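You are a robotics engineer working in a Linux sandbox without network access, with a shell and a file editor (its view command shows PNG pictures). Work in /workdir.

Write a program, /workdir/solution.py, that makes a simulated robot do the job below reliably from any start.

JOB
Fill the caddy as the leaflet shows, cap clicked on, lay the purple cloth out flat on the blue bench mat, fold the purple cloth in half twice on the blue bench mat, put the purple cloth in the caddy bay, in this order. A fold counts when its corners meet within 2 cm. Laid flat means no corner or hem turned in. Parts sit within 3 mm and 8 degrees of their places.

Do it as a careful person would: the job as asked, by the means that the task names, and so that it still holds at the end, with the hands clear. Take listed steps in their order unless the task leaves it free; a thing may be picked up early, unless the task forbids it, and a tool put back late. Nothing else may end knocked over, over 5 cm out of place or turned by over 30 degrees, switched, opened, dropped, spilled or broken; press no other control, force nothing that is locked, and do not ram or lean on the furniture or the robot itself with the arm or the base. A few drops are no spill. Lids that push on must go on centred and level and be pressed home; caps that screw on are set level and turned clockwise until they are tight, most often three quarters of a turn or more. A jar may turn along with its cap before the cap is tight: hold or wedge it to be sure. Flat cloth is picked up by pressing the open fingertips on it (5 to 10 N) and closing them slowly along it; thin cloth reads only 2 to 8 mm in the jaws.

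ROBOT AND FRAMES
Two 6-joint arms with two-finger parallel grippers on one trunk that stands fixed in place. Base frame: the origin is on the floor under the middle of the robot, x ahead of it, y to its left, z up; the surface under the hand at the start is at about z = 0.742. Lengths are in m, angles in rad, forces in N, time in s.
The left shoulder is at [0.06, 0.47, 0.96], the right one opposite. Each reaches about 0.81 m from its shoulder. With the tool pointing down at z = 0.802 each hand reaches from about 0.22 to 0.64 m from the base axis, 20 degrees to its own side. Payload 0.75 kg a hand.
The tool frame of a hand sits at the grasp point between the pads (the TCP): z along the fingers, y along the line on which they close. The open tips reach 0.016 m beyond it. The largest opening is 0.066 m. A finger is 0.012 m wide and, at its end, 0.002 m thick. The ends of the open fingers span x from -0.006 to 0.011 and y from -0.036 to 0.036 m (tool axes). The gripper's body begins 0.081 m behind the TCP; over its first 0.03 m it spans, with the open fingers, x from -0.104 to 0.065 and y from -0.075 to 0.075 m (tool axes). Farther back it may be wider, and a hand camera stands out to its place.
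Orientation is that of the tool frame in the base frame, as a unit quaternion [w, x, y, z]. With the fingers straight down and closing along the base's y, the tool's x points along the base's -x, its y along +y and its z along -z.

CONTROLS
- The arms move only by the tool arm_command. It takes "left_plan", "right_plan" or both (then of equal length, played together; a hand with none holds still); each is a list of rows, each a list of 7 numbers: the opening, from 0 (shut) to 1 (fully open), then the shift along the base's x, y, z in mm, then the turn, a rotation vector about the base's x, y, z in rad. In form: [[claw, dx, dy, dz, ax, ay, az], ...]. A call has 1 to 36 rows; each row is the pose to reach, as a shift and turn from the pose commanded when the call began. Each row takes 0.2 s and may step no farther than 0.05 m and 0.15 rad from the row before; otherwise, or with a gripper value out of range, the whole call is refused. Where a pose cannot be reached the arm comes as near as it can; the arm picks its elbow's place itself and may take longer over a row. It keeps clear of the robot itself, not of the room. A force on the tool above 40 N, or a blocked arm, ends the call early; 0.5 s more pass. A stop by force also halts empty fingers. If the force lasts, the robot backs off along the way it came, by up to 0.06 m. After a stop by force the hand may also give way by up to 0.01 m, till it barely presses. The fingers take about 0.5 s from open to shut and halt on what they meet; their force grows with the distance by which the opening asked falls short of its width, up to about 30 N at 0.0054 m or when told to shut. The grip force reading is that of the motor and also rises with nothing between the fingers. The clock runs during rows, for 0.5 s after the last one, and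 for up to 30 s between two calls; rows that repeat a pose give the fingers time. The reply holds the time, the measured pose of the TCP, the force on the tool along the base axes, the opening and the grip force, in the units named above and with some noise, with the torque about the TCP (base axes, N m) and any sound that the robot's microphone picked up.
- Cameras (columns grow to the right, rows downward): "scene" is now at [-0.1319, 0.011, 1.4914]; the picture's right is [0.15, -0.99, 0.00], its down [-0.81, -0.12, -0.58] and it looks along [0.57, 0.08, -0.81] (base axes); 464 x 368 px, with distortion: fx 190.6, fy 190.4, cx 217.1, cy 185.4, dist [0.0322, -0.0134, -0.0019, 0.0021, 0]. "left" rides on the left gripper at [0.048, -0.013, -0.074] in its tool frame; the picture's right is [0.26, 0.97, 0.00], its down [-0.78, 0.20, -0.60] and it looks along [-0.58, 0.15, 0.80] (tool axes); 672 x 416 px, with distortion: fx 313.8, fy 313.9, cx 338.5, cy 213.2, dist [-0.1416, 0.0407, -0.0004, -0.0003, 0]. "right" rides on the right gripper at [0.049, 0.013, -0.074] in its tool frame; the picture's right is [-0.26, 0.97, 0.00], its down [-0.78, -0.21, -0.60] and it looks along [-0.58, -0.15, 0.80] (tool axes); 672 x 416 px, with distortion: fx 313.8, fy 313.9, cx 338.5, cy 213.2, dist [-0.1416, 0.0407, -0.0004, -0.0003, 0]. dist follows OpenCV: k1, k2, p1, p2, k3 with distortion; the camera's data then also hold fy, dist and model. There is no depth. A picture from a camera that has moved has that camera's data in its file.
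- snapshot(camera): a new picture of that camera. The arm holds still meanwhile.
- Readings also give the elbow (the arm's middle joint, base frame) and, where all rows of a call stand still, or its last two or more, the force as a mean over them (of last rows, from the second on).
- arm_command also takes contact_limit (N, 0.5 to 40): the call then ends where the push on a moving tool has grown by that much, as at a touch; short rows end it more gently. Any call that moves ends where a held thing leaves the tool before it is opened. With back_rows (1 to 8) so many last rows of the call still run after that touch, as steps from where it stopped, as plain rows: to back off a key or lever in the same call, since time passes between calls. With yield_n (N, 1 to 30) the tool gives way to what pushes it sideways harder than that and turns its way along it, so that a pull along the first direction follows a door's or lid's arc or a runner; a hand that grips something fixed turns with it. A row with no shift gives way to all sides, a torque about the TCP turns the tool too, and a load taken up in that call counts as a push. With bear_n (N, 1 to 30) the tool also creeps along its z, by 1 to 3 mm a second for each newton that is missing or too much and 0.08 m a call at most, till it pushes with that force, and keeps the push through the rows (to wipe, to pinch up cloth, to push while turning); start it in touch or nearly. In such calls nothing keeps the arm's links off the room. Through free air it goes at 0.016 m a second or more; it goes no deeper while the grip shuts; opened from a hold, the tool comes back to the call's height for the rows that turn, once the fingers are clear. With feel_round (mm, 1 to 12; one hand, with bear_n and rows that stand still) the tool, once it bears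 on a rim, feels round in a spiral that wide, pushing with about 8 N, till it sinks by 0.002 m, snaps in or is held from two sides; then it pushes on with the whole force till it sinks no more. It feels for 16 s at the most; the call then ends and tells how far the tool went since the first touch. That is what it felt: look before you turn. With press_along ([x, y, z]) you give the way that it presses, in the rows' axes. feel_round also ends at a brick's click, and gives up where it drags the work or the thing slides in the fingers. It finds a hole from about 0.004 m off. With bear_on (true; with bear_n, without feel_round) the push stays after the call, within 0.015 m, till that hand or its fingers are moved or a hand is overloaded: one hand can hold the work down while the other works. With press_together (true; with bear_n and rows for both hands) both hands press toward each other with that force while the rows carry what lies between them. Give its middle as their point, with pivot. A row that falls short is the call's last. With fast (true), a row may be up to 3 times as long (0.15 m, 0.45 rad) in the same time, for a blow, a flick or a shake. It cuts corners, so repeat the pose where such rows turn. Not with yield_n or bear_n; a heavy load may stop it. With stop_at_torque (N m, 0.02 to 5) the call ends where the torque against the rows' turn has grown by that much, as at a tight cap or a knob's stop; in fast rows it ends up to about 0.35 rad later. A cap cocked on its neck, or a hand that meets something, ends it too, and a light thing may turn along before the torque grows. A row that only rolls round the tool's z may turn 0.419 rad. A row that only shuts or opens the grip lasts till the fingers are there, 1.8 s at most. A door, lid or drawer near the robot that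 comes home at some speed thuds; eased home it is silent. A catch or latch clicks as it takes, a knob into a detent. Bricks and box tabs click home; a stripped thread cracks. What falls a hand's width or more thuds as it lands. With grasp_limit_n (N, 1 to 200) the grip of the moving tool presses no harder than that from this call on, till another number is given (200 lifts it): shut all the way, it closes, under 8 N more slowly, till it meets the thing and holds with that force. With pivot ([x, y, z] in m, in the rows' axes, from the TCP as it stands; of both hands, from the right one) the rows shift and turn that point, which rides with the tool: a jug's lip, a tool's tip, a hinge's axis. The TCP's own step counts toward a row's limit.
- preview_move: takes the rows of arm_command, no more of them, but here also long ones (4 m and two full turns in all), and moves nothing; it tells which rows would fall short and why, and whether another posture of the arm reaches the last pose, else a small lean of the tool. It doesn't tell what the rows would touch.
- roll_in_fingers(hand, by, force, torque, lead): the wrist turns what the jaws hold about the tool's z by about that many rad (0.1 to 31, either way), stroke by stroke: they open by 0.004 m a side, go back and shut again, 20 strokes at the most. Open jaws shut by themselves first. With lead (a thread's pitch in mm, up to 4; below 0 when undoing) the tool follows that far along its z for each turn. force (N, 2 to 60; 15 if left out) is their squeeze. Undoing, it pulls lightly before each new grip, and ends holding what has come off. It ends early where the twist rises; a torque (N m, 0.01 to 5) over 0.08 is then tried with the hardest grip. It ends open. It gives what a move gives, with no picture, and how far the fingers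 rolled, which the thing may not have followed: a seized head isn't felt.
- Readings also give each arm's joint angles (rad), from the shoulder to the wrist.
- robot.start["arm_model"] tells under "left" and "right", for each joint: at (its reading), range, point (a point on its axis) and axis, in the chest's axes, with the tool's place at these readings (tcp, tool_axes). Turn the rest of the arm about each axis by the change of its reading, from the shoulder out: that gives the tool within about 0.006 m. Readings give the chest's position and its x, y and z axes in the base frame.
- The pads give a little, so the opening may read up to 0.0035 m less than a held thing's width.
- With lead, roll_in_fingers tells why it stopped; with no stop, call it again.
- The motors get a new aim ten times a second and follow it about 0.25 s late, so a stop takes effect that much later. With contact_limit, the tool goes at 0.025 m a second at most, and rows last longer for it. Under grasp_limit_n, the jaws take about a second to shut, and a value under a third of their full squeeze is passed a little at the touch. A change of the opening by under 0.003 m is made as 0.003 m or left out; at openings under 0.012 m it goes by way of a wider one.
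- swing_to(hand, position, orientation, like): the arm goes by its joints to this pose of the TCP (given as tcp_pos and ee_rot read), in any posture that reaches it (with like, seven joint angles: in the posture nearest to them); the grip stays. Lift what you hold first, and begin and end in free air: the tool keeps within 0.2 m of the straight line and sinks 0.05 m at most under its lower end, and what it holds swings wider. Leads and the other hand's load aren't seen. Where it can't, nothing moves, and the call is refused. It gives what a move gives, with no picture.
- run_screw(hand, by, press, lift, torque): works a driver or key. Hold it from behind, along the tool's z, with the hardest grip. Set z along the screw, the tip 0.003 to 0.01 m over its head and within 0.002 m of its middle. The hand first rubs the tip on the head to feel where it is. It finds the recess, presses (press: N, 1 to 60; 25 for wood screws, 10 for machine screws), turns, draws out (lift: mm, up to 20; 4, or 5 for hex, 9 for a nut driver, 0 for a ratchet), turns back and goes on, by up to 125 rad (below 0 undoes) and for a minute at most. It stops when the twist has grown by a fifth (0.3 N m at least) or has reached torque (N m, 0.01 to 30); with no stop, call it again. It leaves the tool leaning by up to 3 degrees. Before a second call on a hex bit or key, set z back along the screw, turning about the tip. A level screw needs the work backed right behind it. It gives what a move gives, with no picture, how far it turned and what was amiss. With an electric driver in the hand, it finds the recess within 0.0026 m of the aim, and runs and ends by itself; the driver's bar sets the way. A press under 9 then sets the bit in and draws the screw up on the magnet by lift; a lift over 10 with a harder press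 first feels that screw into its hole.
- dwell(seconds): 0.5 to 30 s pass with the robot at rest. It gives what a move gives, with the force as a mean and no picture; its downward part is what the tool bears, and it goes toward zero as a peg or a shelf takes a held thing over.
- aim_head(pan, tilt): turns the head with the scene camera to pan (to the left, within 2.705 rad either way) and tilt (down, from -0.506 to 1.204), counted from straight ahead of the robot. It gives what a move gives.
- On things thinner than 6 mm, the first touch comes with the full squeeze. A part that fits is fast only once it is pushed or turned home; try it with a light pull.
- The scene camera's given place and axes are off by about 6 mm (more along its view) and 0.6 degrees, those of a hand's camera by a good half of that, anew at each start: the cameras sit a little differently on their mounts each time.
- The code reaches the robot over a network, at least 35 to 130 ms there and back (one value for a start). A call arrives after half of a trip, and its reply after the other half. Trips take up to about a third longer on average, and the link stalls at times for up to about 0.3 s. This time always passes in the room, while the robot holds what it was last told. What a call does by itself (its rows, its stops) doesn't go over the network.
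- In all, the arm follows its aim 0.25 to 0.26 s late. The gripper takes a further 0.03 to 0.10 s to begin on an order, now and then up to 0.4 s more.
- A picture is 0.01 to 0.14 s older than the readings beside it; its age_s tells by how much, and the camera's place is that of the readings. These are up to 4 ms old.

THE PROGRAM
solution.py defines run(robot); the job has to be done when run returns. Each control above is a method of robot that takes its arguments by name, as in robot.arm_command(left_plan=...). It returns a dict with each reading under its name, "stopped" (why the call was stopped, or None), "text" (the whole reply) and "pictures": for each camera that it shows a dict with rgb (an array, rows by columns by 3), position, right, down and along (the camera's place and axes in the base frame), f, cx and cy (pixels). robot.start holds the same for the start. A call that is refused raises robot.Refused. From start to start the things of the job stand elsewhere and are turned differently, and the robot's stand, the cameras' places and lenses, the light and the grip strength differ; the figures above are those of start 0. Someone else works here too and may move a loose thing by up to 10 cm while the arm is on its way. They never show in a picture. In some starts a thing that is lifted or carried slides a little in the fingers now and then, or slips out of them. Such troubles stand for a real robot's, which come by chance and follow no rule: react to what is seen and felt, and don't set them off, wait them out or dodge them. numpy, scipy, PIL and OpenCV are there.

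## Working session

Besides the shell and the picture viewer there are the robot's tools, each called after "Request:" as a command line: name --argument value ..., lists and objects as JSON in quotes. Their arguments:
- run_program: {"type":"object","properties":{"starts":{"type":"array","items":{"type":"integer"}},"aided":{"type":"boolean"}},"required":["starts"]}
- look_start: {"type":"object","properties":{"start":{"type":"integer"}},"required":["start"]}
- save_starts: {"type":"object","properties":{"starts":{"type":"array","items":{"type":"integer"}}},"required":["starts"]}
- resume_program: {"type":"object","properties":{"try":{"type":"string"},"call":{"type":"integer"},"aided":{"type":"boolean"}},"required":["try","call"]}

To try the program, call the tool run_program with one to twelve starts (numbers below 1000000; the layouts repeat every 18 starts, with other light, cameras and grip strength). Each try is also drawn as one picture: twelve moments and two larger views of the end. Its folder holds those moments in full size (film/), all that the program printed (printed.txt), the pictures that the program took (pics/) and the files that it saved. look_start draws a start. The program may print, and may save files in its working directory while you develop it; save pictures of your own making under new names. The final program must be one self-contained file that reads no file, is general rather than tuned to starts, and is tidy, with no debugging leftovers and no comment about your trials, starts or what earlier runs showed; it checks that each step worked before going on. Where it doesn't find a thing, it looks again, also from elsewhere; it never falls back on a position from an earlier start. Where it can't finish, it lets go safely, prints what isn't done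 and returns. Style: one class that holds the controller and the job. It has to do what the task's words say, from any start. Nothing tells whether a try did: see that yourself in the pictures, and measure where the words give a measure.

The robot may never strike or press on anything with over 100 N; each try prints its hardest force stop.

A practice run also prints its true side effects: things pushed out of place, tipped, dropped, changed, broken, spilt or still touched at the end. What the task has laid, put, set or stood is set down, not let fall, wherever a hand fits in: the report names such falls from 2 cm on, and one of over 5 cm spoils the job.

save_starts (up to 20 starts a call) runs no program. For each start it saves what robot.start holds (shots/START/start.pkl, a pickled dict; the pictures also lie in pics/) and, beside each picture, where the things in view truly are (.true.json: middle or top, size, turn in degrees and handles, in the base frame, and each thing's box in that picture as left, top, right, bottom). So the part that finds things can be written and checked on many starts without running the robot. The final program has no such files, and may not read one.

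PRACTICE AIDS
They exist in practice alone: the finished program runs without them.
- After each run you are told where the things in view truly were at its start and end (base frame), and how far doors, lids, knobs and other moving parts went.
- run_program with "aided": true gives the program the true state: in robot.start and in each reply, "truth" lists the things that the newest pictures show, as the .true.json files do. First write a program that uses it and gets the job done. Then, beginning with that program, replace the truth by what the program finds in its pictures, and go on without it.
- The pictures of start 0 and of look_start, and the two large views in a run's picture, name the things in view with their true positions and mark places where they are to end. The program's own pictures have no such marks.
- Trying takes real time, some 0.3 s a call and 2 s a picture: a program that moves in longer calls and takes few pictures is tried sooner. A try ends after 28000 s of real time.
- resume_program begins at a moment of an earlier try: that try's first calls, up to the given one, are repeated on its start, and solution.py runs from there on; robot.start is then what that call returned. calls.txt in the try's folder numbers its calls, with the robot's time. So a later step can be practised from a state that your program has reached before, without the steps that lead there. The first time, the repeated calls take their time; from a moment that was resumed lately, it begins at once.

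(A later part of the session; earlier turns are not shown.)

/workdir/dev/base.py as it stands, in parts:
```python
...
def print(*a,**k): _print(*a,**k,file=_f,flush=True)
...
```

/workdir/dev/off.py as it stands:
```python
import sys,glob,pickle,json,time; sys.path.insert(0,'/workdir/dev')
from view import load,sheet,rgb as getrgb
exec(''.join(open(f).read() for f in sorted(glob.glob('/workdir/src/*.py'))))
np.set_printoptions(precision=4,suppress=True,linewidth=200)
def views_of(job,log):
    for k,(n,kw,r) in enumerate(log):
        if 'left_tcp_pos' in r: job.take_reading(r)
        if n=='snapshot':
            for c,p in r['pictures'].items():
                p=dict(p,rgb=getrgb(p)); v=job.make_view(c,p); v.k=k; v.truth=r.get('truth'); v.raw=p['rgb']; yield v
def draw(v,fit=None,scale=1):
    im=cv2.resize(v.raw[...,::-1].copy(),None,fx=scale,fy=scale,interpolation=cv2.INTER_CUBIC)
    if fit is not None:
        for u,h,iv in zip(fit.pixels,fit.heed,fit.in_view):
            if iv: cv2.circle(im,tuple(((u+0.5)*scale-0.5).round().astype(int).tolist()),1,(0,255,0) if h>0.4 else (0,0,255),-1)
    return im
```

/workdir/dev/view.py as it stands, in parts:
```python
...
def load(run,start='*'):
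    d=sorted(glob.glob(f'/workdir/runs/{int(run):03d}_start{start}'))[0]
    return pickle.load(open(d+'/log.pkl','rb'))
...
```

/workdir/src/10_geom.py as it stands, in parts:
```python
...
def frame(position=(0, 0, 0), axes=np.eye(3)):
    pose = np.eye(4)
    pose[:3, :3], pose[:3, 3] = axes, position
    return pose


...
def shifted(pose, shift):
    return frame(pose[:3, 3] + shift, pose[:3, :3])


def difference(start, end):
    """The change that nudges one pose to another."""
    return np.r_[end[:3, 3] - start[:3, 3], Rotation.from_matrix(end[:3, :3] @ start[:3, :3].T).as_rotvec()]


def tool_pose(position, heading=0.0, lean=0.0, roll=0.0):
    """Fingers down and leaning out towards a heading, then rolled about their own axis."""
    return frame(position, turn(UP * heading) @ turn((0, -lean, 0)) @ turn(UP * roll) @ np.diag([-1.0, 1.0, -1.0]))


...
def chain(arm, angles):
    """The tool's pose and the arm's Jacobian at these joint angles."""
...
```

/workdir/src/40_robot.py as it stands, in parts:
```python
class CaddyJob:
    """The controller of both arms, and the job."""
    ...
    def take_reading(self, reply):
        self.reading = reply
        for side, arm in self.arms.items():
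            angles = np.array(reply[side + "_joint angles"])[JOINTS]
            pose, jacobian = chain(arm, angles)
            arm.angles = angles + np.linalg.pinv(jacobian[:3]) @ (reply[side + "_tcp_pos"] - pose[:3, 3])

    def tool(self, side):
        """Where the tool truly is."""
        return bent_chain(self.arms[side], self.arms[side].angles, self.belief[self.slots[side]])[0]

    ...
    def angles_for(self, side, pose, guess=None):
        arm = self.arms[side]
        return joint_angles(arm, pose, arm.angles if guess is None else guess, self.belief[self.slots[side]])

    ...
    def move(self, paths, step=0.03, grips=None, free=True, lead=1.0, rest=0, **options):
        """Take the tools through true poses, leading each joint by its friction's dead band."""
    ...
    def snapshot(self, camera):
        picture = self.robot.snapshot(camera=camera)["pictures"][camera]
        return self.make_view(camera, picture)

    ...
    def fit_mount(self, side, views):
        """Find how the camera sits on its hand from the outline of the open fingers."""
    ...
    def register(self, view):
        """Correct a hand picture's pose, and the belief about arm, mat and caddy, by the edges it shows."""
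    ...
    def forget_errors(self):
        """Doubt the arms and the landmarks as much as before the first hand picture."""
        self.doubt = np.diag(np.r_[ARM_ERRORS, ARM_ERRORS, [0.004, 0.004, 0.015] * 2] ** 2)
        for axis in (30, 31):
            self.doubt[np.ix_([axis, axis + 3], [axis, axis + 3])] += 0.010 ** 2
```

View /workdir/start0/pics/000_scene.png

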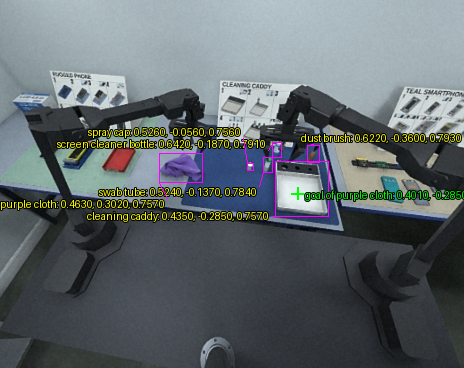

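```bash
cd /workdir; cat > dev/lay.py <<'E'
import json,glob,numpy as np
np.set_printoptions(precision=3,suppress=True,linewidth=250)
for s in range(18):
    T={}
    for f in glob.glob(f'/workdir/shots/{s}/pics/*.true.json'):
        for t in json.load(open(f))['things']: T[t['name']]=t
    m=T['blue bench mat']['top']; c=T['purple cloth']
    L=[t for n,t in T.items() if 'leaf' in n or 'instr' in n]
    print(s,'mat',m[:2],'leaf',[(t['centre'][:2],t['yaw']) for t in L],'corners',np.array(c['own_corners']).round(2).tolist())
print(T.keys())
E
python3 dev/lay.py; cat runs/003_start16/printed.txt | cut -c1-220 | head -40
```

```text
0 mat [0.555, -0.1] leaf [] corners [[0.5, 0.35, 0.74], [0.42, 0.32, 0.74], [0.39, 0.19, 0.75], [0.58, 0.31, 0.74]]
1 mat [0.455, -0.15] leaf [] corners [[0.45, 0.38, 0.75], [0.41, 0.32, 0.74], [0.44, 0.2, 0.74], [0.53, 0.37, 0.74]]
2 mat [0.455, -0.15] leaf [([0.657, -0.084], -105.0)] corners [[0.43, 0.41, 0.75], [0.35, 0.38, 0.74], [0.28, 0.27, 0.74], [0.48, 0.32, 0.74]]
3 mat [0.505, -0.2] leaf [] corners [[0.4, 0.28, 0.74], [0.35, 0.21, 0.74], [0.39, 0.09, 0.75], [0.49, 0.28, 0.74]]
4 mat [0.455, -0.15] leaf [([0.646, -0.018], -89.0)] corners [[0.42, 0.34, 0.75], [0.36, 0.26, 0.74], [0.35, 0.15, 0.74], [0.49, 0.29, 0.74]]
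5 mat [0.555, -0.25] leaf [] corners [[0.46, 0.25, 0.74], [0.41, 0.18, 0.74], [0.44, 0.06, 0.74], [0.54, 0.26, 0.74]]
6 mat [0.455, -0.25] leaf [([0.649, -0.087], -100.0)] corners [[0.44, 0.35, 0.75], [0.39, 0.27, 0.74], [0.42, 0.14, 0.74], [0.52, 0.32, 0.74]]
7 mat [0.455, -0.15] leaf [([0.688, -0.062], -93.0)] corners [[0.4, 0.34, 0.74], [0.32, 0.29, 0.74], [0.3, 0.17, 0.75], [0.48, 0.29, 0.74]]
8 mat [0.455, -0.2] leaf [([0.678, -0.149], -90.0)] corners [[0.43, 0.34, 0.74], [0.38, 0.27, 0.74], [0.33, 0.16, 0.74], [0.52, 0.3, 0.74]]
9 mat [0.455, -0.15] leaf [([0.72, -0.133], -91.0)] corners [[0.41, 0.37, 0.74], [0.34, 0.3, 0.74], [0.34, 0.18, 0.74], [0.49, 0.32, 0.74]]
10 mat [0.555, -0.15] leaf [] corners [[0.51, 0.41, 0.74], [0.46, 0.35, 0.74], [0.48, 0.2, 0.74], [0.6, 0.38, 0.74]]
11 mat [0.555, -0.1] leaf [] corners [[0.55, 0.48, 0.75], [0.46, 0.47, 0.74], [0.38, 0.35, 0.74], [0.6, 0.41, 0.74]]
12 mat [0.455, -0.1] leaf [] corners [[0.42, 0.46, 0.74], [0.38, 0.39, 0.74], [0.4, 0.27, 0.76], [0.53, 0.43, 0.74]]
13 mat [0.455, -0.25] leaf [([0.637, -0.143], -96.0)] corners [[0.37, 0.21, 0.74], [0.29, 0.17, 0.74], [0.26, 0.06, 0.75], [0.45, 0.16, 0.74]]
14 mat [0.455, -0.15] leaf [([0.581, -0.005], -87.0)] corners [[0.41, 0.31, 0.75], [0.34, 0.27, 0.74], [0.28, 0.14, 0.74], [0.49, 0.25, 0.74]]
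15 mat [0.455, -0.15] leaf [] corners [[0.43, 0.39, 0.74], [0.35, 0.32, 0.74], [0.34, 0.21, 0.74], [0.51, 0.33, 0.75]]
16 mat [0.555, -0.1] leaf [([0.744, 0.037], -103.0)] corners [[0.51, 0.47, 0.75], [0.45, 0.4, 0.74], [0.45, 0.27, 0.75], [0.61, 0.42, 0.74]]
17 mat [0.505, -0.2] leaf [([0.742, -0.181], -90.0)] corners [[0.43, 0.37, 0.74], [0.36, 0.31, 0.74], [0.33, 0.2, 0.75], [0.51, 0.32, 0.74]]
dict_keys(['screen cleaner bottle', 'swab tube', 'dust brush', 'spray cap', 'purple cloth', 'blue bench mat', 'caddy bay', 'cleaning caddy', 'leaflet'])
   cloth [[0.51, 0.469, 0.746], [0.453, 0.399, 0.741], [0.454, 0.267, 0.747], [0.608, 0.421, 0.741]] open 0.28 {'centre': [0.49, 0.391, 0.756], 'top_z': 0.796}
#1 t=1.8 go [0.4  0.3  0.95] err [-0.4 -2.8  1.7] [-0.2  0.5  0. ] left p=[0.3996, 0.2972, 0.9517] F=[3.2, -0.9, -0.3] gap=0.0659 gf=0.2 stop=None wall=2.0 
#2 t=3.8 go [0.5789 0.4136 0.83  ] err [-6.4 -1.4 -2.1] [-0.6 -0.2  0.1] left p=[0.5725, 0.4122, 0.8279] F=[-4.5, 0.7, 0.7] gap=0.0359 gf=0.1 stop=None wall=1.9 
#3 snap left
#4 t=4.8 go [0.5789 0.4136 0.78  ] err [0.7 0.3 0.6] [ 0.1  0.1 -0.4] left p=[0.5796, 0.4139, 0.7806] F=[-5.4, 0.7, 0.7] gap=0.0359 gf=0.1 stop=None wall=1.0 
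#5 snap left
#6 t=7.0 go [0.5789 0.4136 0.745 ] err [ 2.2  0.4 12.6] [ 0.  -0.2 -0.3] left p=[0.5811, 0.414, 0.7576] F=[-1.6, 0.2, 2.2] gap=0.0359 gf=0.1 stop=stopped in row 1 (left hand): the force on the tool changed by as much as 
#7 snap left
#8 t=8.4 cmd left p=[0.5836, 0.4139, 0.7576] F=[-3.9, 0.0, 9.0] gap=0.0359 gf=0.1 stop=None wall=2.3 
#9 snap left
#10 t=16.3 cmd left p=[0.5861, 0.4141, 0.7576] F=[-1.4, 0.0, 8.5] gap=0.0023 gf=4.6 stop=None wall=12.8 
#11 snap left
   cloth [[0.519, 0.458, 0.747], [0.453, 0.399, 0.741], [0.461, 0.261, 0.741], [0.608, 0.428, 0.747]] open 0.28 {'centre': [0.494, 0.391, 0.756], 'top_z': 0.795}
#12 t=17.5 go [0.5789 0.4136 0.8   ] err [ -4.    1.6 -19.5] [ 0.3  1.6 -0.1] left p=[0.5749, 0.4152, 0.7805] F=[5.3, -0.7, -1.9] gap=0.0021 gf=4.5 stop=None wall=2.6 
#13 snap left
   cloth [[0.518, 0.459, 0.748], [0.453, 0.399, 0.741], [0.461, 0.261, 0.741], [0.589, 0.429, 0.744]] open 0.26 {'centre': [0.492, 0.39, 0.757], 'top_z': 0.796}
#14 t=19.9 go [0.5  0.33 1.  ] err [ 4.2 -0.1 -1.1] [0.3 0.6 0.1] left p=[0.5042, 0.3299, 0.9989] F=[-0.5, 0.5, -2.0] gap=0.0021 gf=4.3 stop=None wall=5.4 
#15 snap left
   cloth [[0.502, 0.332, 0.762], [0.453, 0.402, 0.741], [0.439, 0.22, 0.749], [0.519, 0.345, 0.966]] open 0.15 {'centre': [0.48, 0.334, 0.83], 'top_z': 0.994}
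#16 snap scene
   cloth [[0.503, 0.332, 0.762], [0.453, 0.402, 0.741], [0.447, 0.213, 0.75], [0.519, 0.345, 0.965]] open 0.15 {'centre': [0.481, 0.334, 0.83], 'top_z': 0.994}
#17 t=22.2 go [0.42 0.25 1.2 ] err [ 4.  -0.2  8.7] [-0.5 -0.6  0.3] left p=[0.424, 0.2498, 1.2087] F=[-2.6, 1.9, -3.5] gap=0.0021 gf=4.0 stop=None wall=3.9 
#18 snap left
   cloth [[0.426, 0.221, 0.969], [0.338, 0.249, 0.848], [0.432, 0.246, 0.934], [0.449, 0.259, 1.181]] open 0.17 {'centre': [0.4, 0.243, 1.023], 'top_z': 1.203}
#19 snap scene
   cloth [[0.419, 0.223, 0.969], [0.336, 0.245, 0.848], [0.43, 0.248, 0.933], [0.449, 0.259, 1.181]] open 0.17 {'centre': [0.398, 0.242, 1.024], 'top_z': 1.203}
#21 snap scene
   cloth [[0.425, 0.232, 0.968], [0.355, 0.257, 0.846], [0.438, 0.252, 0.934], [0.449, 0.258, 1.18]] open 0.17 {'centre': [0.405, 0.246, 1.024], 'top_z': 1.204}
#22 t=28.6 go [ 0.36 -0.15  1.  ] err [-2.3 -7.3 -3.6] [-0.4  0.6 -0.9] right p=[0.3577, -0.1573, 0.9964] F=[-3.1, -1.1, 0.2] gap=0.0659 gf=0.0 stop=None wall=5.6 
#23 snap right
   cloth [[0.426, 0.231, 0.969], [0.354, 0.261, 0.846], [0.439, 0.251, 0.935], [0.449, 0.258, 1.181]] open 0.17 {'centre': [0.405, 0.246, 1.024], 'top_z': 1.204}
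```

View /workdir/runs/003_start16/film.png

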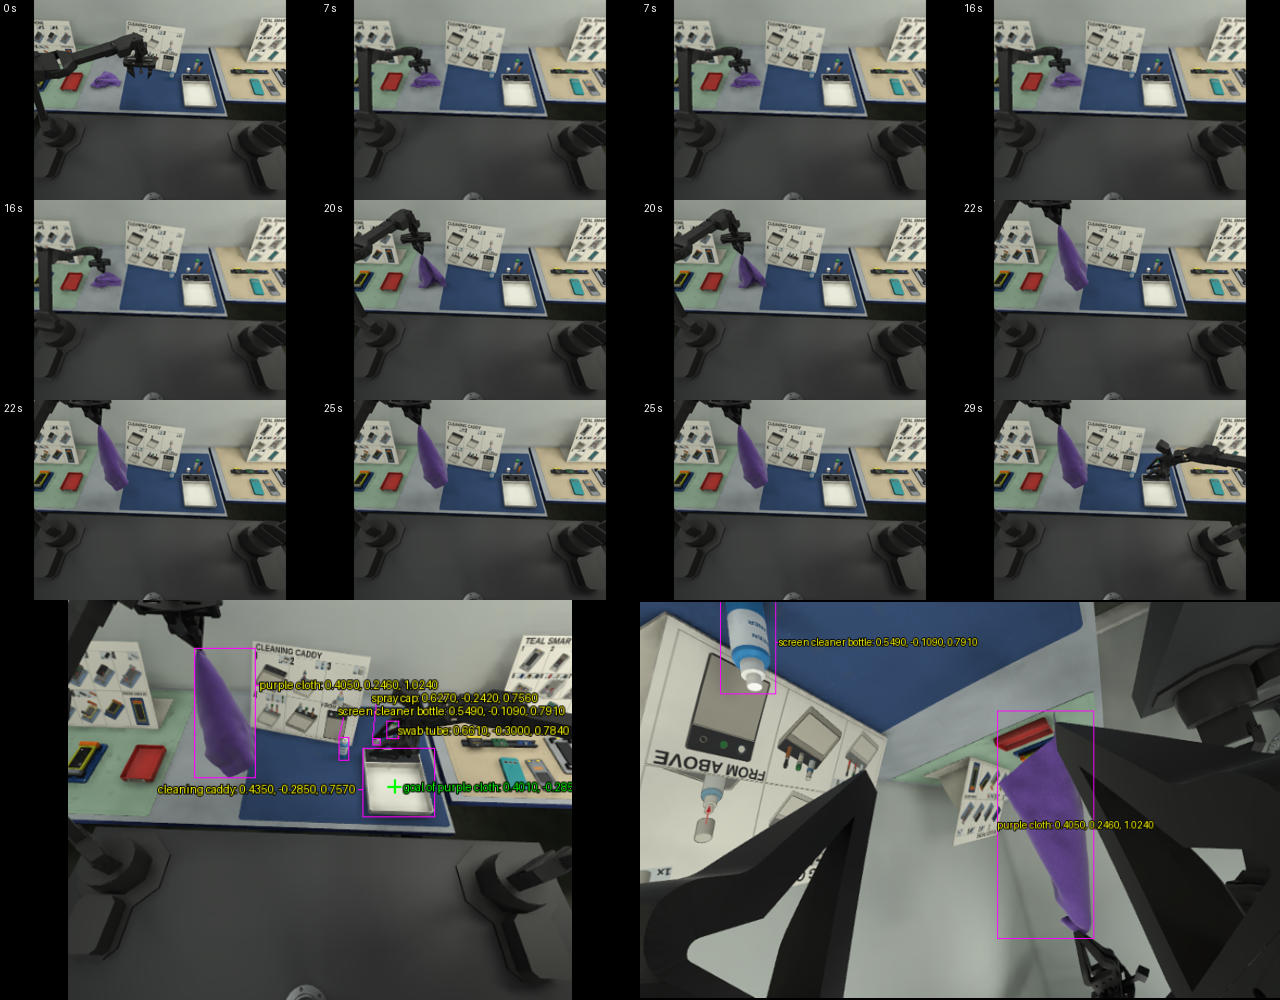

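```bash
cd /workdir; cat > dev/rec.py <<'E'

# ---- development harness
import pickle, time, builtins
np.set_printoptions(precision=4,suppress=True,linewidth=200)
_f=open('log.txt','w')
def print(*a,**k): builtins.print(*a,**k,file=_f,flush=True)
class Rec:
    def __init__(s,robot):
        s.robot=robot; s.start=robot.start; s.Refused=robot.Refused; s.log=[]; s.truth={}; s.job=None; s.keep('start',{},robot.start)
    def keep(s,name,kw,r):
        for t in r.get('truth') or []: s.truth[t['name']]=t
        r=dict(r)
        if 'pictures' in r: r['pictures']={c:dict(p,rgb=cv2.imencode('.png',np.ascontiguousarray(p['rgb'][...,::-1]))[1].tobytes()) for c,p in r['pictures'].items()}
        if s.job is not None: r['state']=pickle.dumps({k:v for k,v in vars(s.job).items() if k not in('robot','reading')})
        s.log.append((name,kw,r))
    def __getattr__(s,name):
        def f(**kw):
            t=time.time(); r=getattr(s.robot,name)(**kw); r['wall']=time.time()-t
            s.keep(name,kw,r)
            if 'clock' in r:
                keys=('clock','left_','right_','chest','head pan')
                extra=' | '.join(l for l in r['text'].split('\n') if not l.startswith(keys) and 'joints allow' not in l)
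                hs=[h for h in SIDES if h+'_plan' in kw]
                print(f"  #{len(s.log)-1} t={r['clock']} {name}",*[f"{h[0]} n={len(kw[h+'_plan'])} p={r[h+'_tcp_pos']} F={r[h+'_contact_force']} gap={r[h+'_finger_gap']} gf={r[h+'_finger_force']}" for h in hs],{k:v for k,v in kw.items() if not k.endswith('_plan')} or '',f"w={r['wall']:.1f}",extra[:300])
            else: print(f"  #{len(s.log)-1} {name} {kw if name=='snapshot' else ''}")
            return r
        return f
    def save(s): pickle.dump(s.log,open('log.pkl','wb'))
def run(robot):
    r=Rec(robot)
    try: main(r)
    except Exception:
        import traceback; traceback.print_exc(file=_f); builtins.print(traceback.format_exc()[-600:])
    finally: r.save()
E
cat > dev/mk.sh <<'E'
#!/bin/sh
cd /workdir; cat src/*.py dev/rec.py dev/$1.py > solution.py; python3 -m py_compile solution.py && echo built
E
chmod +x dev/mk.sh
cat > dev/e4.py <<'E'
def main(r):
    job=CaddyJob(r); r.job=job
    T=r.truth
    def heading(side,p): return np.arctan2(p[1]-job.arms[side].points[0][1],p[0]-job.arms[side].points[0][0])
    def go(side,pose,**kw):
        job.go(side,pose,**kw); print('   err',(difference(pose,job.tool(side))*1000).round(1))
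    job.move({s:[tool_pose((0.3,y,1.05))] for s,y in zip(SIDES,(0.5,-0.5))},step=0.04)
    job.snapshot('scene')
    mat=np.array(T['blue bench mat']['top'])*[1,1,0]; cad=mat+[-0.12,-0.185,0]
    job.belief[30:]=np.r_[mat,cad]
    V={'left':[],'right':[]}
    for (pr,hr,lr),(pl,hl,ll) in zip([((0.02,-0.17,1.0),0.2,0.1),((-0.03,0.0,0.96),-0.4,-0.15),((0.0,0.13,1.0),0.1,0.25),((-0.02,-0.12,1.0),0.9,0.3)],
                                     [((0.03,0.62,1.02),0.0,-0.2),((0.0,0.55,0.98),0.3,-0.1),((0.0,0.62,1.0),-0.8,0.1),(None,0,0)]):
        paths={'right':[tool_pose(cad+pr,hr,lr)]}
        if pl is not None: paths['left']=[tool_pose(cad+pl,hl,ll)]
        job.move(paths,step=0.04)
        for s in paths: print('   err',s,(difference(paths[s][0],job.tool(s))*1000).round(1)); V[s].append(job.snapshot(s))
    go('right',tool_pose((0.3,-0.6,1.05)),step=0.04)
    for pl,hl,ll in (((0.0,0.28,1.0),-1.2,0.3),((-0.02,0.22,0.95),-0.7,0.1)):
        go('left',tool_pose(cad+pl,hl,ll),step=0.04); V['left'].append(job.snapshot('left'))
    V['left'].reverse()
    for s in SIDES: job.fit_mount(s,V[s])
    for n in range(2):
        job.forget_errors()
        for v in V['right']+V['left']: job.register(v)
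    print((job.belief*1000).round(1))
    cl=np.array(T['purple cloth']['centre'])
    for d,hl,ll in (((-0.03,0,0.17),0,-0.25),((0.02,-0.05,0.13),-0.8,-0.25)):
        go('left',tool_pose(cl+d,hl,ll),step=0.04); job.register(job.snapshot('left'))
    go('left',tool_pose((0.3,0.5,1.05)),step=0.04)
    names=['screen cleaner bottle','spray cap','swab tube','dust brush']
    for n in names:
        t=T[n]; p=np.array(t['centre']); p[2]=t['foot_top_z'][1]+0.03; h=heading('right',p)
        for lean in np.arange(0.3,1.0,0.1):
            pose=tool_pose(p,h,lean); q,miss=job.angles_for('right',pose,job.arms['right'].home)
            if miss<1e-3 and q[2]>0.6: break
        pose=shifted(pose,-0.02*pose[:3,2]); high=pose.copy(); high[2,3]=0.95; high[:3,3]-=0.03*np.array([np.cos(h),np.sin(h),0])
        print(n,lean,q)
        others=[np.linalg.norm(np.array(T[m]['centre'][:2])-pose[:2,3]) for m in names if m!=n]
        if n=='spray cap' and min(others)<0.12: pose[2,3]=0.88
        job.go('right',high,pose,step=0.04); print('   err',(difference(pose,job.tool('right'))*1000).round(1))
        job.register(job.snapshot('right')); job.go('right',high,step=0.04)
    rng=np.random.default_rng(int(abs(cl[0])*1e4))
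    for n,(x,y,_) in SOCKETS.items():
        p=cad+(x-0.01,y,0.875); pose=tool_pose(p,heading('right',p)+rng.uniform(-0.3,0.3),rng.uniform(0,0.5))
        go('right',pose,step=0.04); job.register(job.snapshot('right'))
    for d in ((0.002,0,0),(0,0.002,0),(-0.001,-0.001,0),(0,0,-0.002),(0.0005,0.0005,0.0)):
        pose=shifted(pose,d); go('right',pose)
E
dev/mk.sh e4
```

```text
built
```

Request:
run_program --starts '[14,0]' --aided true

```text
start 14: the program ran to its end; ended at 59 s after 46 calls; force stops 0; side effects: none; picture: runs/006_start14/film.png
truly, at the start (base frame, m): screen cleaner bottle middle [0.588, -0.456, 0.791], turned 55.0 degrees; swab tube middle [0.4, -0.165, 0.784], turned -137.0 degrees; dust brush middle [0.623, -0.32, 0.793], turned -86.0 degrees; spray cap middle [0.539, -0.289, 0.756], turned -70.0 degrees; purple cloth middle [0.372, 0.242, 0.755], its own corners [[0.412, 0.306, 0.75], [0.341, 0.272, 0.741], [0.276, 0.137, 0.743], [0.492, 0.246, 0.741]], 32% lying open; blue bench mat top [0.455, -0.15, 0.742], turned -90.0 degrees; caddy bay top [0.301, -0.335, 0.746], turned -90.0 degrees; cleaning caddy middle [0.335, -0.335, 0.757], turned -90.0 degrees; leaflet middle [0.581, -0.005, 0.875], turned -87.0 degrees
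truly, at the end (base frame, m): screen cleaner bottle middle [0.588, -0.456, 0.791], turned 55.0 degrees; swab tube middle [0.4, -0.165, 0.784], turned -137.0 degrees; dust brush middle [0.623, -0.32, 0.793], turned -86.0 degrees; spray cap middle [0.539, -0.289, 0.756], turned -70.0 degrees; purple cloth middle [0.372, 0.242, 0.755], its own corners [[0.412, 0.306, 0.75], [0.341, 0.272, 0.741], [0.276, 0.137, 0.743], [0.492, 0.246, 0.741]], 32% lying open; blue bench mat top [0.455, -0.15, 0.742], turned -90.0 degrees; caddy bay top [0.301, -0.335, 0.746], turned -90.0 degrees; cleaning caddy middle [0.335, -0.335, 0.757], turned -90.0 degrees; slim battery middle [0.53, -0.665, 0.756], turned -90.0 degrees; red scrap tray middle [0.38, 0.57, 0.754], turned -90.0 degrees; back cover middle [0.385, -0.755, 0.748], turned -95.0 degrees; main board middle [0.53, -0.755, 0.756], turned -90.0 degrees; board rest middle [0.53, -0.755, 0.747], turned -90.0 degrees; grey bumper middle [0.314, 0.795, 0.771], turned -90.0 degrees; leaflet middle [0.581, -0.005, 0.875], turned -87.0 degrees; phone bezel middle [0.38, 0.795, 0.77], turned -90.0 degrees

start 0: the program ran to its end; ended at 60 s after 46 calls; force stops 0; side effects: none; picture: runs/006_start0/film.png
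truly, at the start (base frame, m): screen cleaner bottle middle [0.642, -0.187, 0.791], turned -162.0 degrees; swab tube middle [0.524, -0.137, 0.784], turned 7.0 degrees; dust brush middle [0.622, -0.36, 0.793], turned -84.0 degrees; spray cap middle [0.526, -0.056, 0.756], turned 154.0 degrees; purple cloth middle [0.463, 0.302, 0.757], its own corners [[0.501, 0.352, 0.741], [0.418, 0.321, 0.741], [0.394, 0.194, 0.751], [0.58, 0.312, 0.741]], 27% lying open; blue bench mat top [0.555, -0.1, 0.742], turned -90.0 degrees; caddy bay top [0.401, -0.285, 0.746], turned -90.0 degrees; cleaning caddy middle [0.435, -0.285, 0.757], turned -90.0 degrees
truly, at the end (base frame, m): screen cleaner bottle middle [0.642, -0.187, 0.791], turned -162.0 degrees; swab tube middle [0.524, -0.137, 0.784], turned 7.0 degrees; dust brush middle [0.622, -0.36, 0.793], turned -84.0 degrees; spray cap middle [0.526, -0.056, 0.756], turned 154.0 degrees; purple cloth middle [0.463, 0.302, 0.757], its own corners [[0.501, 0.352, 0.741], [0.418, 0.321, 0.741], [0.394, 0.194, 0.751], [0.58, 0.312, 0.741]], 27% lying open; blue bench mat top [0.555, -0.1, 0.742], turned -90.0 degrees; caddy bay top [0.401, -0.285, 0.746], turned -90.0 degrees; cleaning caddy middle [0.435, -0.285, 0.757], turned -90.0 degrees; slim battery middle [0.63, -0.615, 0.756], turned -90.0 degrees; red scrap tray middle [0.48, 0.62, 0.754], turned -90.0 degrees; leaflet middle [0.799, -0.068, 0.875], turned -89.0 degrees; back cover middle [0.485, -0.705, 0.748], turned -95.0 degrees; main board middle [0.63, -0.705, 0.756], turned -90.0 degrees; board rest middle [0.63, -0.705, 0.747], turned -90.0 degrees
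```

```bash
cd /workdir; grep -v snapshot runs/006_start14/log.txt | cut -c1-200; python3 dev/view.py 6:14 all 5 2000
```

```text
  #1 t=3.0 arm_command l n=11 p=[0.2975, 0.4997, 1.0552] F=[-2.6, 0.0, -1.7] gap=0.0659 gf=0.0 r n=11 p=[0.2985, -0.4974, 1.0481] F=[0.2, 0.8, 1.5] gap=0.0659 gf=0.1  w=2.4 
  #3 t=5.2 arm_command l n=6 p=[0.3643, 0.2864, 1.0142] F=[-2.7, 1.3, -1.2] gap=0.0659 gf=0.0 r n=6 p=[0.3552, -0.5064, 1.001] F=[-0.3, 0.7, 1.6] gap=0.0659 gf=0.0  w=1.4 
   err right [ 0.2 -1.4  1.   3.9  6.3 -4.5]
   err left [-0.7  1.4 -5.8 13.5  3.1 -5.6]
  #6 t=8.1 arm_command l n=7 p=[0.3375, 0.2156, 0.9797] F=[-0.1, 0.1, 1.7] gap=0.0659 gf=0.1 r n=7 p=[0.3071, -0.3341, 0.9618] F=[-1.9, -2.0, -0.2] gap=0.0659 gf=0.0  w=1.8 
   err right [  2.1   0.9   1.8 -24.6  -5.3  15.3]
   err left [ 2.5  0.6 -0.3 14.7 -2.  -2.5]
  #9 t=11.8 arm_command l n=12 p=[0.3334, 0.2837, 1.0033] F=[2.1, -2.7, 0.6] gap=0.0659 gf=0.1 r n=12 p=[0.3327, -0.2076, 0.9978] F=[-2.3, -2.6, -0.9] gap=0.0659 gf=0.1  w=3.1 
   err right [-2.3 -2.6 -2.2  3.1  9.  -5.7]
   err left [ -1.6  -1.3   3.3 -19.6  20.4   2.1]
  #12 t=14.9 arm_command r n=9 p=[0.3145, -0.4549, 1.0026] F=[-2.2, 0.5, -1.7] gap=0.0659 gf=0.1  w=1.9 
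   err right [-0.5  0.1  2.6 25.8 18.1  4.8]
  #14 t=18.1 arm_command r n=10 p=[0.3011, -0.5994, 1.0516] F=[-2.7, -0.2, -0.7] gap=0.0659 gf=0.1  w=2.0 
   err [ 1.1  0.6  1.6 -4.5  9.2  7.1]
  #15 t=20.5 arm_command l n=9 p=[0.3377, -0.0544, 0.9893] F=[-3.9, 5.3, -2.4] gap=0.0659 gf=0.1  w=1.9 
   err [  2.7   0.6 -10.7  21.6   4.4  -4.5]
  #17 t=22.8 arm_command l n=6 p=[0.2962, -0.071, 0.9344] F=[-1.3, 3.5, -0.1] gap=0.0659 gf=0.0  w=1.6 
   err [-18.8  44.  -15.6  19.9 -13.7  -2.6]
[ -23.9   -4.5    8.3   74.    -8.1   -1.2  -15.2   -2.2   -4.6    0.8   -0.    -0.1   -0.3   -3.5    0.    -7.8   11.6   -6.9   -7.8   31.3   17.9    0.8  -11.4    8.7   -0.3   -0.3   -0.3   -1.1
   -5.2    0.1  454.2 -154.8   -6.1  333.1 -338.5   -5.2]
  #19 t=29.0 arm_command l n=8 p=[0.343, 0.2466, 0.9299] F=[2.3, -2.5, -1.3] gap=0.0659 gf=0.2  w=3.6 
   err [-2.  -0.4  7.7  1.5 -4.4  4.1]
  #21 t=31.7 arm_command l n=9 p=[0.3943, 0.1969, 0.8794] F=[-3.1, 3.2, 0.4] gap=0.0659 gf=0.0  w=1.9 
   err [-0.6  1.7 -3.4 -9.8 19.7 10.7]
  #23 t=34.7 arm_command l n=10 p=[0.2987, 0.5049, 1.0571] F=[-0.9, -0.7, -2.5] gap=0.0659 gf=0.0  w=2.2 
   err [-1.3 -4.1  6.4  6.5 -9.5 -4.5]
screen cleaner bottle 0.3 [ 0.0341  0.502   1.5196  0.0078  0.7878 -0.0191]
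  #24 t=37.5 arm_command r n=10 p=[0.5788, -0.4509, 0.8867] F=[-2.6, 0.2, 0.7] gap=0.0659 gf=0.1  w=2.2 
   err [ -6.7   0.   -6.9 -10.5   7.4  -3.2]
  #26 t=38.9 arm_command r n=2 p=[0.5587, -0.451, 0.9479] F=[0.7, -0.1, -1.1] gap=0.0659 gf=0.0  w=0.9 
spray cap 0.3 [ 0.3694  0.5851  1.6517  0.0072  0.5766 -0.0184]
  #27 t=41.0 arm_command r n=7 p=[0.5307, -0.2871, 0.8863] F=[-2.8, -1.9, 0.3] gap=0.0659 gf=0.1  w=1.4 
   err [-4.2 -1.9  4.   5.2 -4.3  6.9]
  #29 t=42.4 arm_command r n=2 p=[0.511, -0.2957, 0.9504] F=[0.5, -0.7, -1.4] gap=0.0659 gf=0.1  w=1.0 
swab tube 0.3 [ 0.7395  0.3288  1.8721  0.0072  0.611  -0.0184]
  #30 t=44.6 arm_command r n=8 p=[0.3943, -0.1612, 0.8804] F=[-2.9, -2.0, -0.1] gap=0.0659 gf=0.0  w=1.5 
   err [-0.8  2.   2.6  2.8  1.8 -0.4]
  #32 t=45.9 arm_command r n=2 p=[0.3741, -0.1811, 0.9524] F=[-1.2, -1.1, -1.8] gap=0.0659 gf=0.1  w=0.8 
dust brush 0.3 [ 0.2692  0.6853  1.1825  0.006   0.9455 -0.0193]
  #33 t=48.4 arm_command r n=9 p=[0.6186, -0.3176, 0.8937] F=[-5.3, -0.9, 0.1] gap=0.0659 gf=0.0  w=1.9 
   err [-1.7 -3.1 -3.   1.1  4.3  3.5]
  #35 t=49.8 arm_command r n=2 p=[0.5945, -0.3236, 0.9503] F=[5.3, 0.8, -0.1] gap=0.0659 gf=0.0  w=0.9 
  #36 t=51.5 arm_command r n=5 p=[0.4264, -0.2689, 0.8828] F=[2.1, 1.7, -0.3] gap=0.0659 gf=0.1  w=1.1 
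   err [ 1.1 -0.2  5.6  9.9 -9.6 -6.8]
  #38 t=53.2 arm_command r n=4 p=[0.4227, -0.3276, 0.882] F=[3.0, 1.2, -0.7] gap=0.0659 gf=0.2  w=1.1 
   err [-2.9  1.2  3.8 -8.4 -3.7 11.1]
  #40 t=54.6 arm_command r n=3 p=[0.4256, -0.3897, 0.8809] F=[3.6, 0.8, -0.9] gap=0.0659 gf=0.0  w=0.9 
   err [-0.8  1.2  1.9  4.6  5.3 -9.9]
  #42 t=55.9 arm_command r n=1 p=[0.4301, -0.3914, 0.8789] F=[-2.8, -0.3, 0.0] gap=0.0659 gf=0.0  w=0.9 
   err [ 1.1 -0.5 -0.6  4.3  1.7  6.1]
  #43 t=56.7 arm_command r n=1 p=[0.4281, -0.3904, 0.879] F=[2.4, -0.2, -1.9] gap=0.0659 gf=0.0  w=0.6 
   err [-0.8 -1.7 -0.5 -3.5 -8.1 -5. ]
  #44 t=57.5 arm_command r n=1 p=[0.4272, -0.3882, 0.8796] F=[-2.8, -0.6, 0.0] gap=0.0659 gf=0.1  w=0.6 
   err [-0.7  1.6  0.2  1.3  7.7  7.4]
  #45 t=58.4 arm_command r n=1 p=[0.4275, -0.3898, 0.878] F=[0.1, -0.2, 1.1] gap=0.0659 gf=0.1  w=0.5 
   err [-0.4 -0.   0.5 -2.3 -1.5  1.9]
  #46 t=59.1 arm_command r n=1 p=[0.4277, -0.3903, 0.8762] F=[-2.0, -1.5, 0.4] gap=0.0659 gf=0.1  w=0.5 
   err [-0.8 -1.1 -1.3 -0.7  4.  -8.7]
```

View /workdir/pics/a.png

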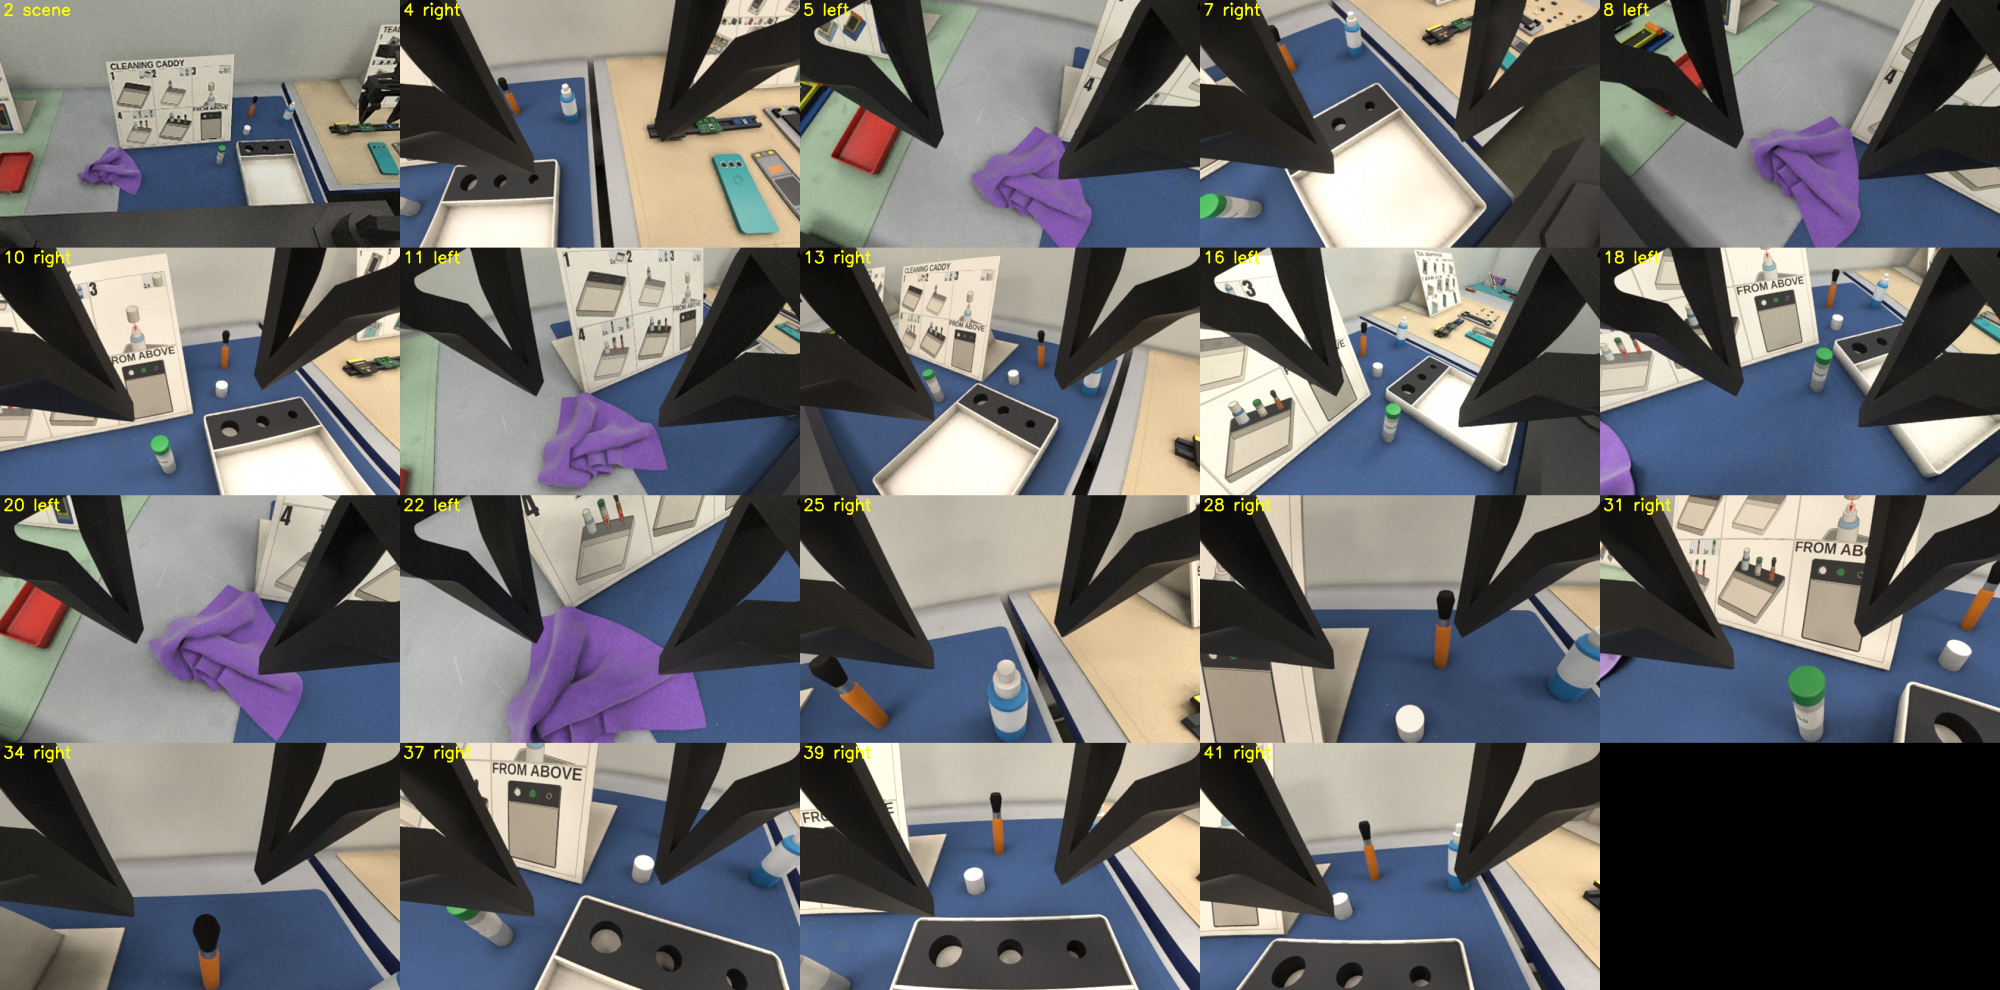

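```bash
cd /workdir/dev; cat > t3.py <<'E'
from off import *
for st in (14,0):
    log=load(6,st); job=CaddyJob(SimpleNamespace(start=log[0][2])); prev={s:job.arms[s].angles for s in SIDES}; off={s:np.zeros(6) for s in SIDES}
    for k,(n,kw,r) in enumerate(log):
        if n!='arm_command': continue
        job.take_reading(r); S=pickle.loads(r['state'])
        s='right'
        if s+'_plan' in kw:
            a=job.arms[s].angles; c=S['arms'][s].command
            print(st,k,'moved',((a-prev[s])*1000).round(0).astype(int),'cmd-ang',((c-a)*1000).round(1),'raw-ang',((np.array(r[s+'_joint angles'])[JOINTS]-a)*1000).round(1), 'rot',(difference(chain(job.arms[s],a)[0],frame(r[s+'_tcp_pos'],Rotation.from_quat(np.roll(r[s+'_ee_rot'],-1)).as_matrix()))[3:]*1000).round(1))
            prev[s]=a
E
python3 t3.py
```

```text
14 1 moved [-998 -468  554   16  -96 -995] cmd-ang [  0.6  10.7   3.8 -13.3  -6.7   0.9] raw-ang [ 0.9  0.2 -0.4  0.8 -0.4 -0. ] rot [ 0.6  1.  -1.7]
14 3 moved [ -19  148   31   22 -276 -224] cmd-ang [  3.6   6.2  18.4  -0.1 -14.4  -0.5] raw-ang [ 0.1  0.8  0.9  0.   0.1 -0. ] rot [-0.  -2.4  1.3]
14 6 moved [ 589  114   25   51   57 1154] cmd-ang [-14.    1.9   7.5  28.4 -16.8  -9.1] raw-ang [-0.2  0.3  0.3 -0.2 -0.   0. ] rot [ 0.5  0.9 -1. ]
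14 9 moved [ 409   93 -217 -265 -158   12] cmd-ang [  7.3  17.9 -24.2 -11.9  -0.3  -3. ] raw-ang [ 0.5  0.2 -0.9  0.1 -0.7 -0. ] rot [ 0.9  0.4 -1. ]
14 12 moved [-1013  -390   374   476    77 -1958] cmd-ang [ 16.9  -1.3   6.1 -21.3 -28.8  19. ] raw-ang [-0.2  0.4 -0.2 -0.1 -0.4  0. ] rot [ 0.8  0.3 -1.8]
14 14 moved [-325  144 -318 -309  293  651] cmd-ang [-12.9   5.1   0.7   5.3  -6.8  -0.2] raw-ang [-0.5 -0.7  1.1 -0.3  1.2 -0. ] rot [-1.5  0.8  0.9]
14 24 moved [ 526  727 -331    0 -728  491] cmd-ang [ -2.2  17.8 -45.2  13.5  16.6 -13.1] raw-ang [-1.2  0.1 -0.2 -0.3 -0.2  0. ] rot [1.1 0.1 0.3]
14 26 moved [   0 -137    0    5  136    0] cmd-ang [ -7.6 -27.5   1.   13.4   6.6 -18.4] raw-ang [ 0.8 -0.5 -0.7  0.3 -0.3 -0. ] rot [ 1.   0.5 -0.2]
14 27 moved [ 327   92   80   19 -180  -30] cmd-ang [  6.1  33.3 -33.4  -5.7   3.   11.6] raw-ang [ 0.6  0.9 -0.2  0.2 -0.4  0. ] rot [ 0.2  0.3 -0.9]
14 29 moved [   0 -144  -10   -9  161    7] cmd-ang [  5.9 -26.7   6.9  -2.7   0.1  10.6] raw-ang [ 0.4 -0.4 -0.1  0.1  0.1 -0. ] rot [ 0.6 -0.1  1.1]
14 30 moved [ 376   14  240    3 -257   10] cmd-ang [ -0.6  13.8  -4.2  -6.1 -12.    0.6] raw-ang [-1.1 -0.2 -0.8 -0.3 -0.4  0. ] rot [ 2.   0.1 -1.7]
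14 32 moved [   0 -193    4   -7  187    2] cmd-ang [ -5.6 -15.5  -6.7  -0.2   7.2  -8.4] raw-ang [-0.6  1.2  0.1 -0.2 -0.4  0. ] rot [-0.8 -1.2  1.3]
14 33 moved [-480  558 -666    9  116  -17] cmd-ang [  3.1  14.3 -25.6  -8.8   4.4  14.7] raw-ang [ 0.9  0.1  0.5  0.3  0.3 -0. ] rot [-0.  -1.7  0.6]
14 35 moved [   2 -139   45   -5   97   14] cmd-ang [  6.7 -28.4  32.2  -4.   -8.5   0.5] raw-ang [-0.2  1.   0.5 -0.1 -0.   0. ] rot [-0.7  0.9  1.5]
14 36 moved [ 229 -223  565   12 -116 -140] cmd-ang [ 6.7  3.1  9.1 -1.9 -4.1 -3.7] raw-ang [-0.6  0.9 -0.4 -0.2 -0.7  0. ] rot [-0.2  0.1 -0.7]
14 38 moved [-104 -159  261  -68 -270  290] cmd-ang [-13.3   3.2   5.2  10.  -13.3  -3.7] raw-ang [ 0.9  1.1 -0.2  0.3 -0.5 -0. ] rot [0.1 0.4 0.9]
14 40 moved [-201 -110  210  183 -290 -370] cmd-ang [ -7.1  -5.9  13.1   8.6 -15.6 -23.7] raw-ang [-1.1  1.  -0.2 -0.2 -0.4  0. ] rot [-1.5 -0.5  2.1]
14 42 moved [-12  16 -11  30  -5 -53] cmd-ang [  3.8   6.1  -6.  -20.3  -5.9  28.2] raw-ang [-0.9  1.7 -0.2 -0.2 -0.5  0. ] rot [-0.8 -0.6 -0.1]
14 43 moved [ 13  -8  13 -42 -16  56] cmd-ang [ 3.7 -6.9 -0.2  8.9 10.1 -9.1] raw-ang [ 0.2  0.7 -0.1  0.  -0.2  0. ] rot [-1.1  0.1  0.3]
14 44 moved [  0   2 -10  23  25 -28] cmd-ang [-5.1 10.1 -5.5 -5.  -7.6  7.4] raw-ang [ 0.2 -1.  -0.6  0.1 -0.1  0. ] rot [ 0.4 -0.4 -1.8]
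14 45 moved [ -1   1   8 -11 -19  11] cmd-ang [-4.2 13.8  8.3  2.1 -3.9 -0.1] raw-ang [-0.9 -0.4 -0.1 -0.2 -0.1  0. ] rot [1.6 0.1 0.9]
14 46 moved [ 0  6 -2 -5  0 15] cmd-ang [ -2.4   9.4 -12.1  11.6   4.5 -12.3] raw-ang [-0.5 -1.4 -0.5 -0.1 -0.   0. ] rot [-0.9  1.2  0.9]
0 1 moved [-1057  -697   715    19   -38 -1053] cmd-ang [ 19.8  -4.5   7.7 -16.6 -21.5  21.8] raw-ang [-0.7 -0.3 -0.3 -0.6  0.   0. ] rot [ 0.4 -0.3 -1.7]
0 3 moved [ 178  475 -284   -1 -284  -19] cmd-ang [  1.6   0.4 -13.7  -4.3   2.9  -9.5] raw-ang [ 0.3  1.2  0.7  0.1 -0.1  0. ] rot [-0.1  0.2  0.2]
0 6 moved [410 152 -84  80 140 979] cmd-ang [ -2.   -7.4  17.6  17.2 -20.1   2. ] raw-ang [-0.4 -0.7  0.1 -0.2  0.4  0. ] rot [-1.5  1.2 -0.3]
0 9 moved [ 320   86 -235 -253 -166 -115] cmd-ang [  3.2  13.3 -26.3  -8.5  12.5  -5.9] raw-ang [-1.2  0.7  0.6 -0.4  0.2  0. ] rot [1.  1.  0.8]
0 12 moved [ -712  -420   537   417   -91 -1624] cmd-ang [  7.4 -15.6  24.4 -15.5 -26.4   0.9] raw-ang [ 0.4  0.3 -0.1  0.2 -0.2  0. ] rot [ 0.  -0.4  0.6]
0 14 moved [-538 -179  -10 -266  362  419] cmd-ang [-9.5  6.1 -4.5 -1.4  2.2 15.9] raw-ang [-0.2 -1.  -0.8 -0.1  0.2 -0. ] rot [ 0.8  0.1 -1.5]
0 24 moved [ 950 1127 -999  -15 -548  515] cmd-ang [  2.3   4.  -32.3   7.3  14.3 -16.4] raw-ang [-1.  -0.9  0.6 -0.2  0.9 -0. ] rot [-1.3  2.4 -1. ]
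0 26 moved [   4 -168   74    0   94    0] cmd-ang [ -2.7 -31.7  39.1  13.5 -16.2 -16.2] raw-ang [-0.3 -0.1 -0.1 -0.1 -0.   0. ] rot [-1.3  0.2  0.4]
0 27 moved [277 117 -30  12 -12 -22] cmd-ang [ -5.2  38.6 -41.9   1.7  13.2   5.8] raw-ang [ 0.7  0.  -0.1  0.2 -0.1 -0. ] rot [-1.1 -0.4  1.5]
0 29 moved [  -9 -145   58   -2  110    0] cmd-ang [ -2.4 -20.7  18.2  -2.4  -4.3  11.8] raw-ang [ 0.7 -0.1 -0.1  0.2 -0.1 -0. ] rot [-1.4 -0.5 -0.1]
0 30 moved [-111  -56  325    9 -290   10] cmd-ang [  4.4  32.3 -26.8  -5.8   2.4   1.8] raw-ang [-0.6  0.  -0.1 -0.2 -0.1  0. ] rot [-0.9 -0.4  0.5]
0 32 moved [  13 -142   30  -14  137    5] cmd-ang [ -2.7 -27.3   8.8   2.3   7.3  -9.6] raw-ang [ 0.3 -0.6  0.6  0.1  0.7 -0. ] rot [ 0.4 -0.4  0.2]
0 33 moved [-439  129  -81    9  -75   -8] cmd-ang [  1.2  30.  -15.7  -1.   -3.9  -1.5] raw-ang [-0.6  1.7 -0.6 -0.2 -1.   0. ] rot [-1.7  1.4  1. ]
0 35 moved [   3 -142   81   -4   78    3] cmd-ang [ 4.6 -9.3 -0.2 -2.7  7.7  2. ] raw-ang [ 0.7  0.5 -0.1  0.2 -0.2 -0. ] rot [-0.5  0.1 -0.2]
0 36 moved [291 159 -58  14 102 -42] cmd-ang [  5.8  21.6 -18.1  -7.6   8.9   3.2] raw-ang [ 0.5 -0.4  0.9  0.2  0.9 -0. ] rot [-1.  -1.   0.4]
0 38 moved [-113 -178  361   17 -389  -64] cmd-ang [ -2.4 -26.6  24.6   8.   -9.6  -4.2] raw-ang [ 0.5 -0.4 -0.8  0.1 -0.4  0. ] rot [ 0.1  1.1 -0.9]
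0 40 moved [ -72 -147  273 -183 -317  345] cmd-ang [-13.6   1.2   0.2  20.   -3.2 -16.7] raw-ang [-0.3  0.3 -0.2 -0.1 -0.1  0. ] rot [-0.1 -1.3 -0.9]
0 42 moved [-18  18 -25  35   8 -26] cmd-ang [ 3.  11.8 -8.3 -6.6  4.7  0.2] raw-ang [ 0.1 -0.4  0.5  0.   0.4 -0. ] rot [ 0.7  0.7 -0.4]
0 43 moved [ 14   5  -2 -33   1  31] cmd-ang [  0.2   8.7  -8.4  15.4   5.1 -16. ] raw-ang [ 0.4 -0.  -1.1  0.  -0.6  0. ] rot [ 0.5 -0.8 -1.4]
0 44 moved [  0  -6  12  14   0 -10] cmd-ang [ -7.5 -10.7   5.3   8.8  -4.6 -14.6] raw-ang [ 0.4 -1.1 -0.7  0.1 -0.2 -0. ] rot [-1.3  0.1  1.2]
0 45 moved [ -6  11 -17  14  -4 -18] cmd-ang [-1.5  4.7  4.  -7.  -7.   5.2] raw-ang [-0.6  1.4  1.  -0.1  0.3  0. ] rot [-1.8 -0.2  0.5]
0 46 moved [ 0 -6 15  2  0 -7] cmd-ang [  5.5  -9.5   6.5 -15.6  -6.2  19.5] raw-ang [-0.5  0.5  0.1 -0.1  0.   0. ] rot [ 0.7  1.4 -0.3]
```

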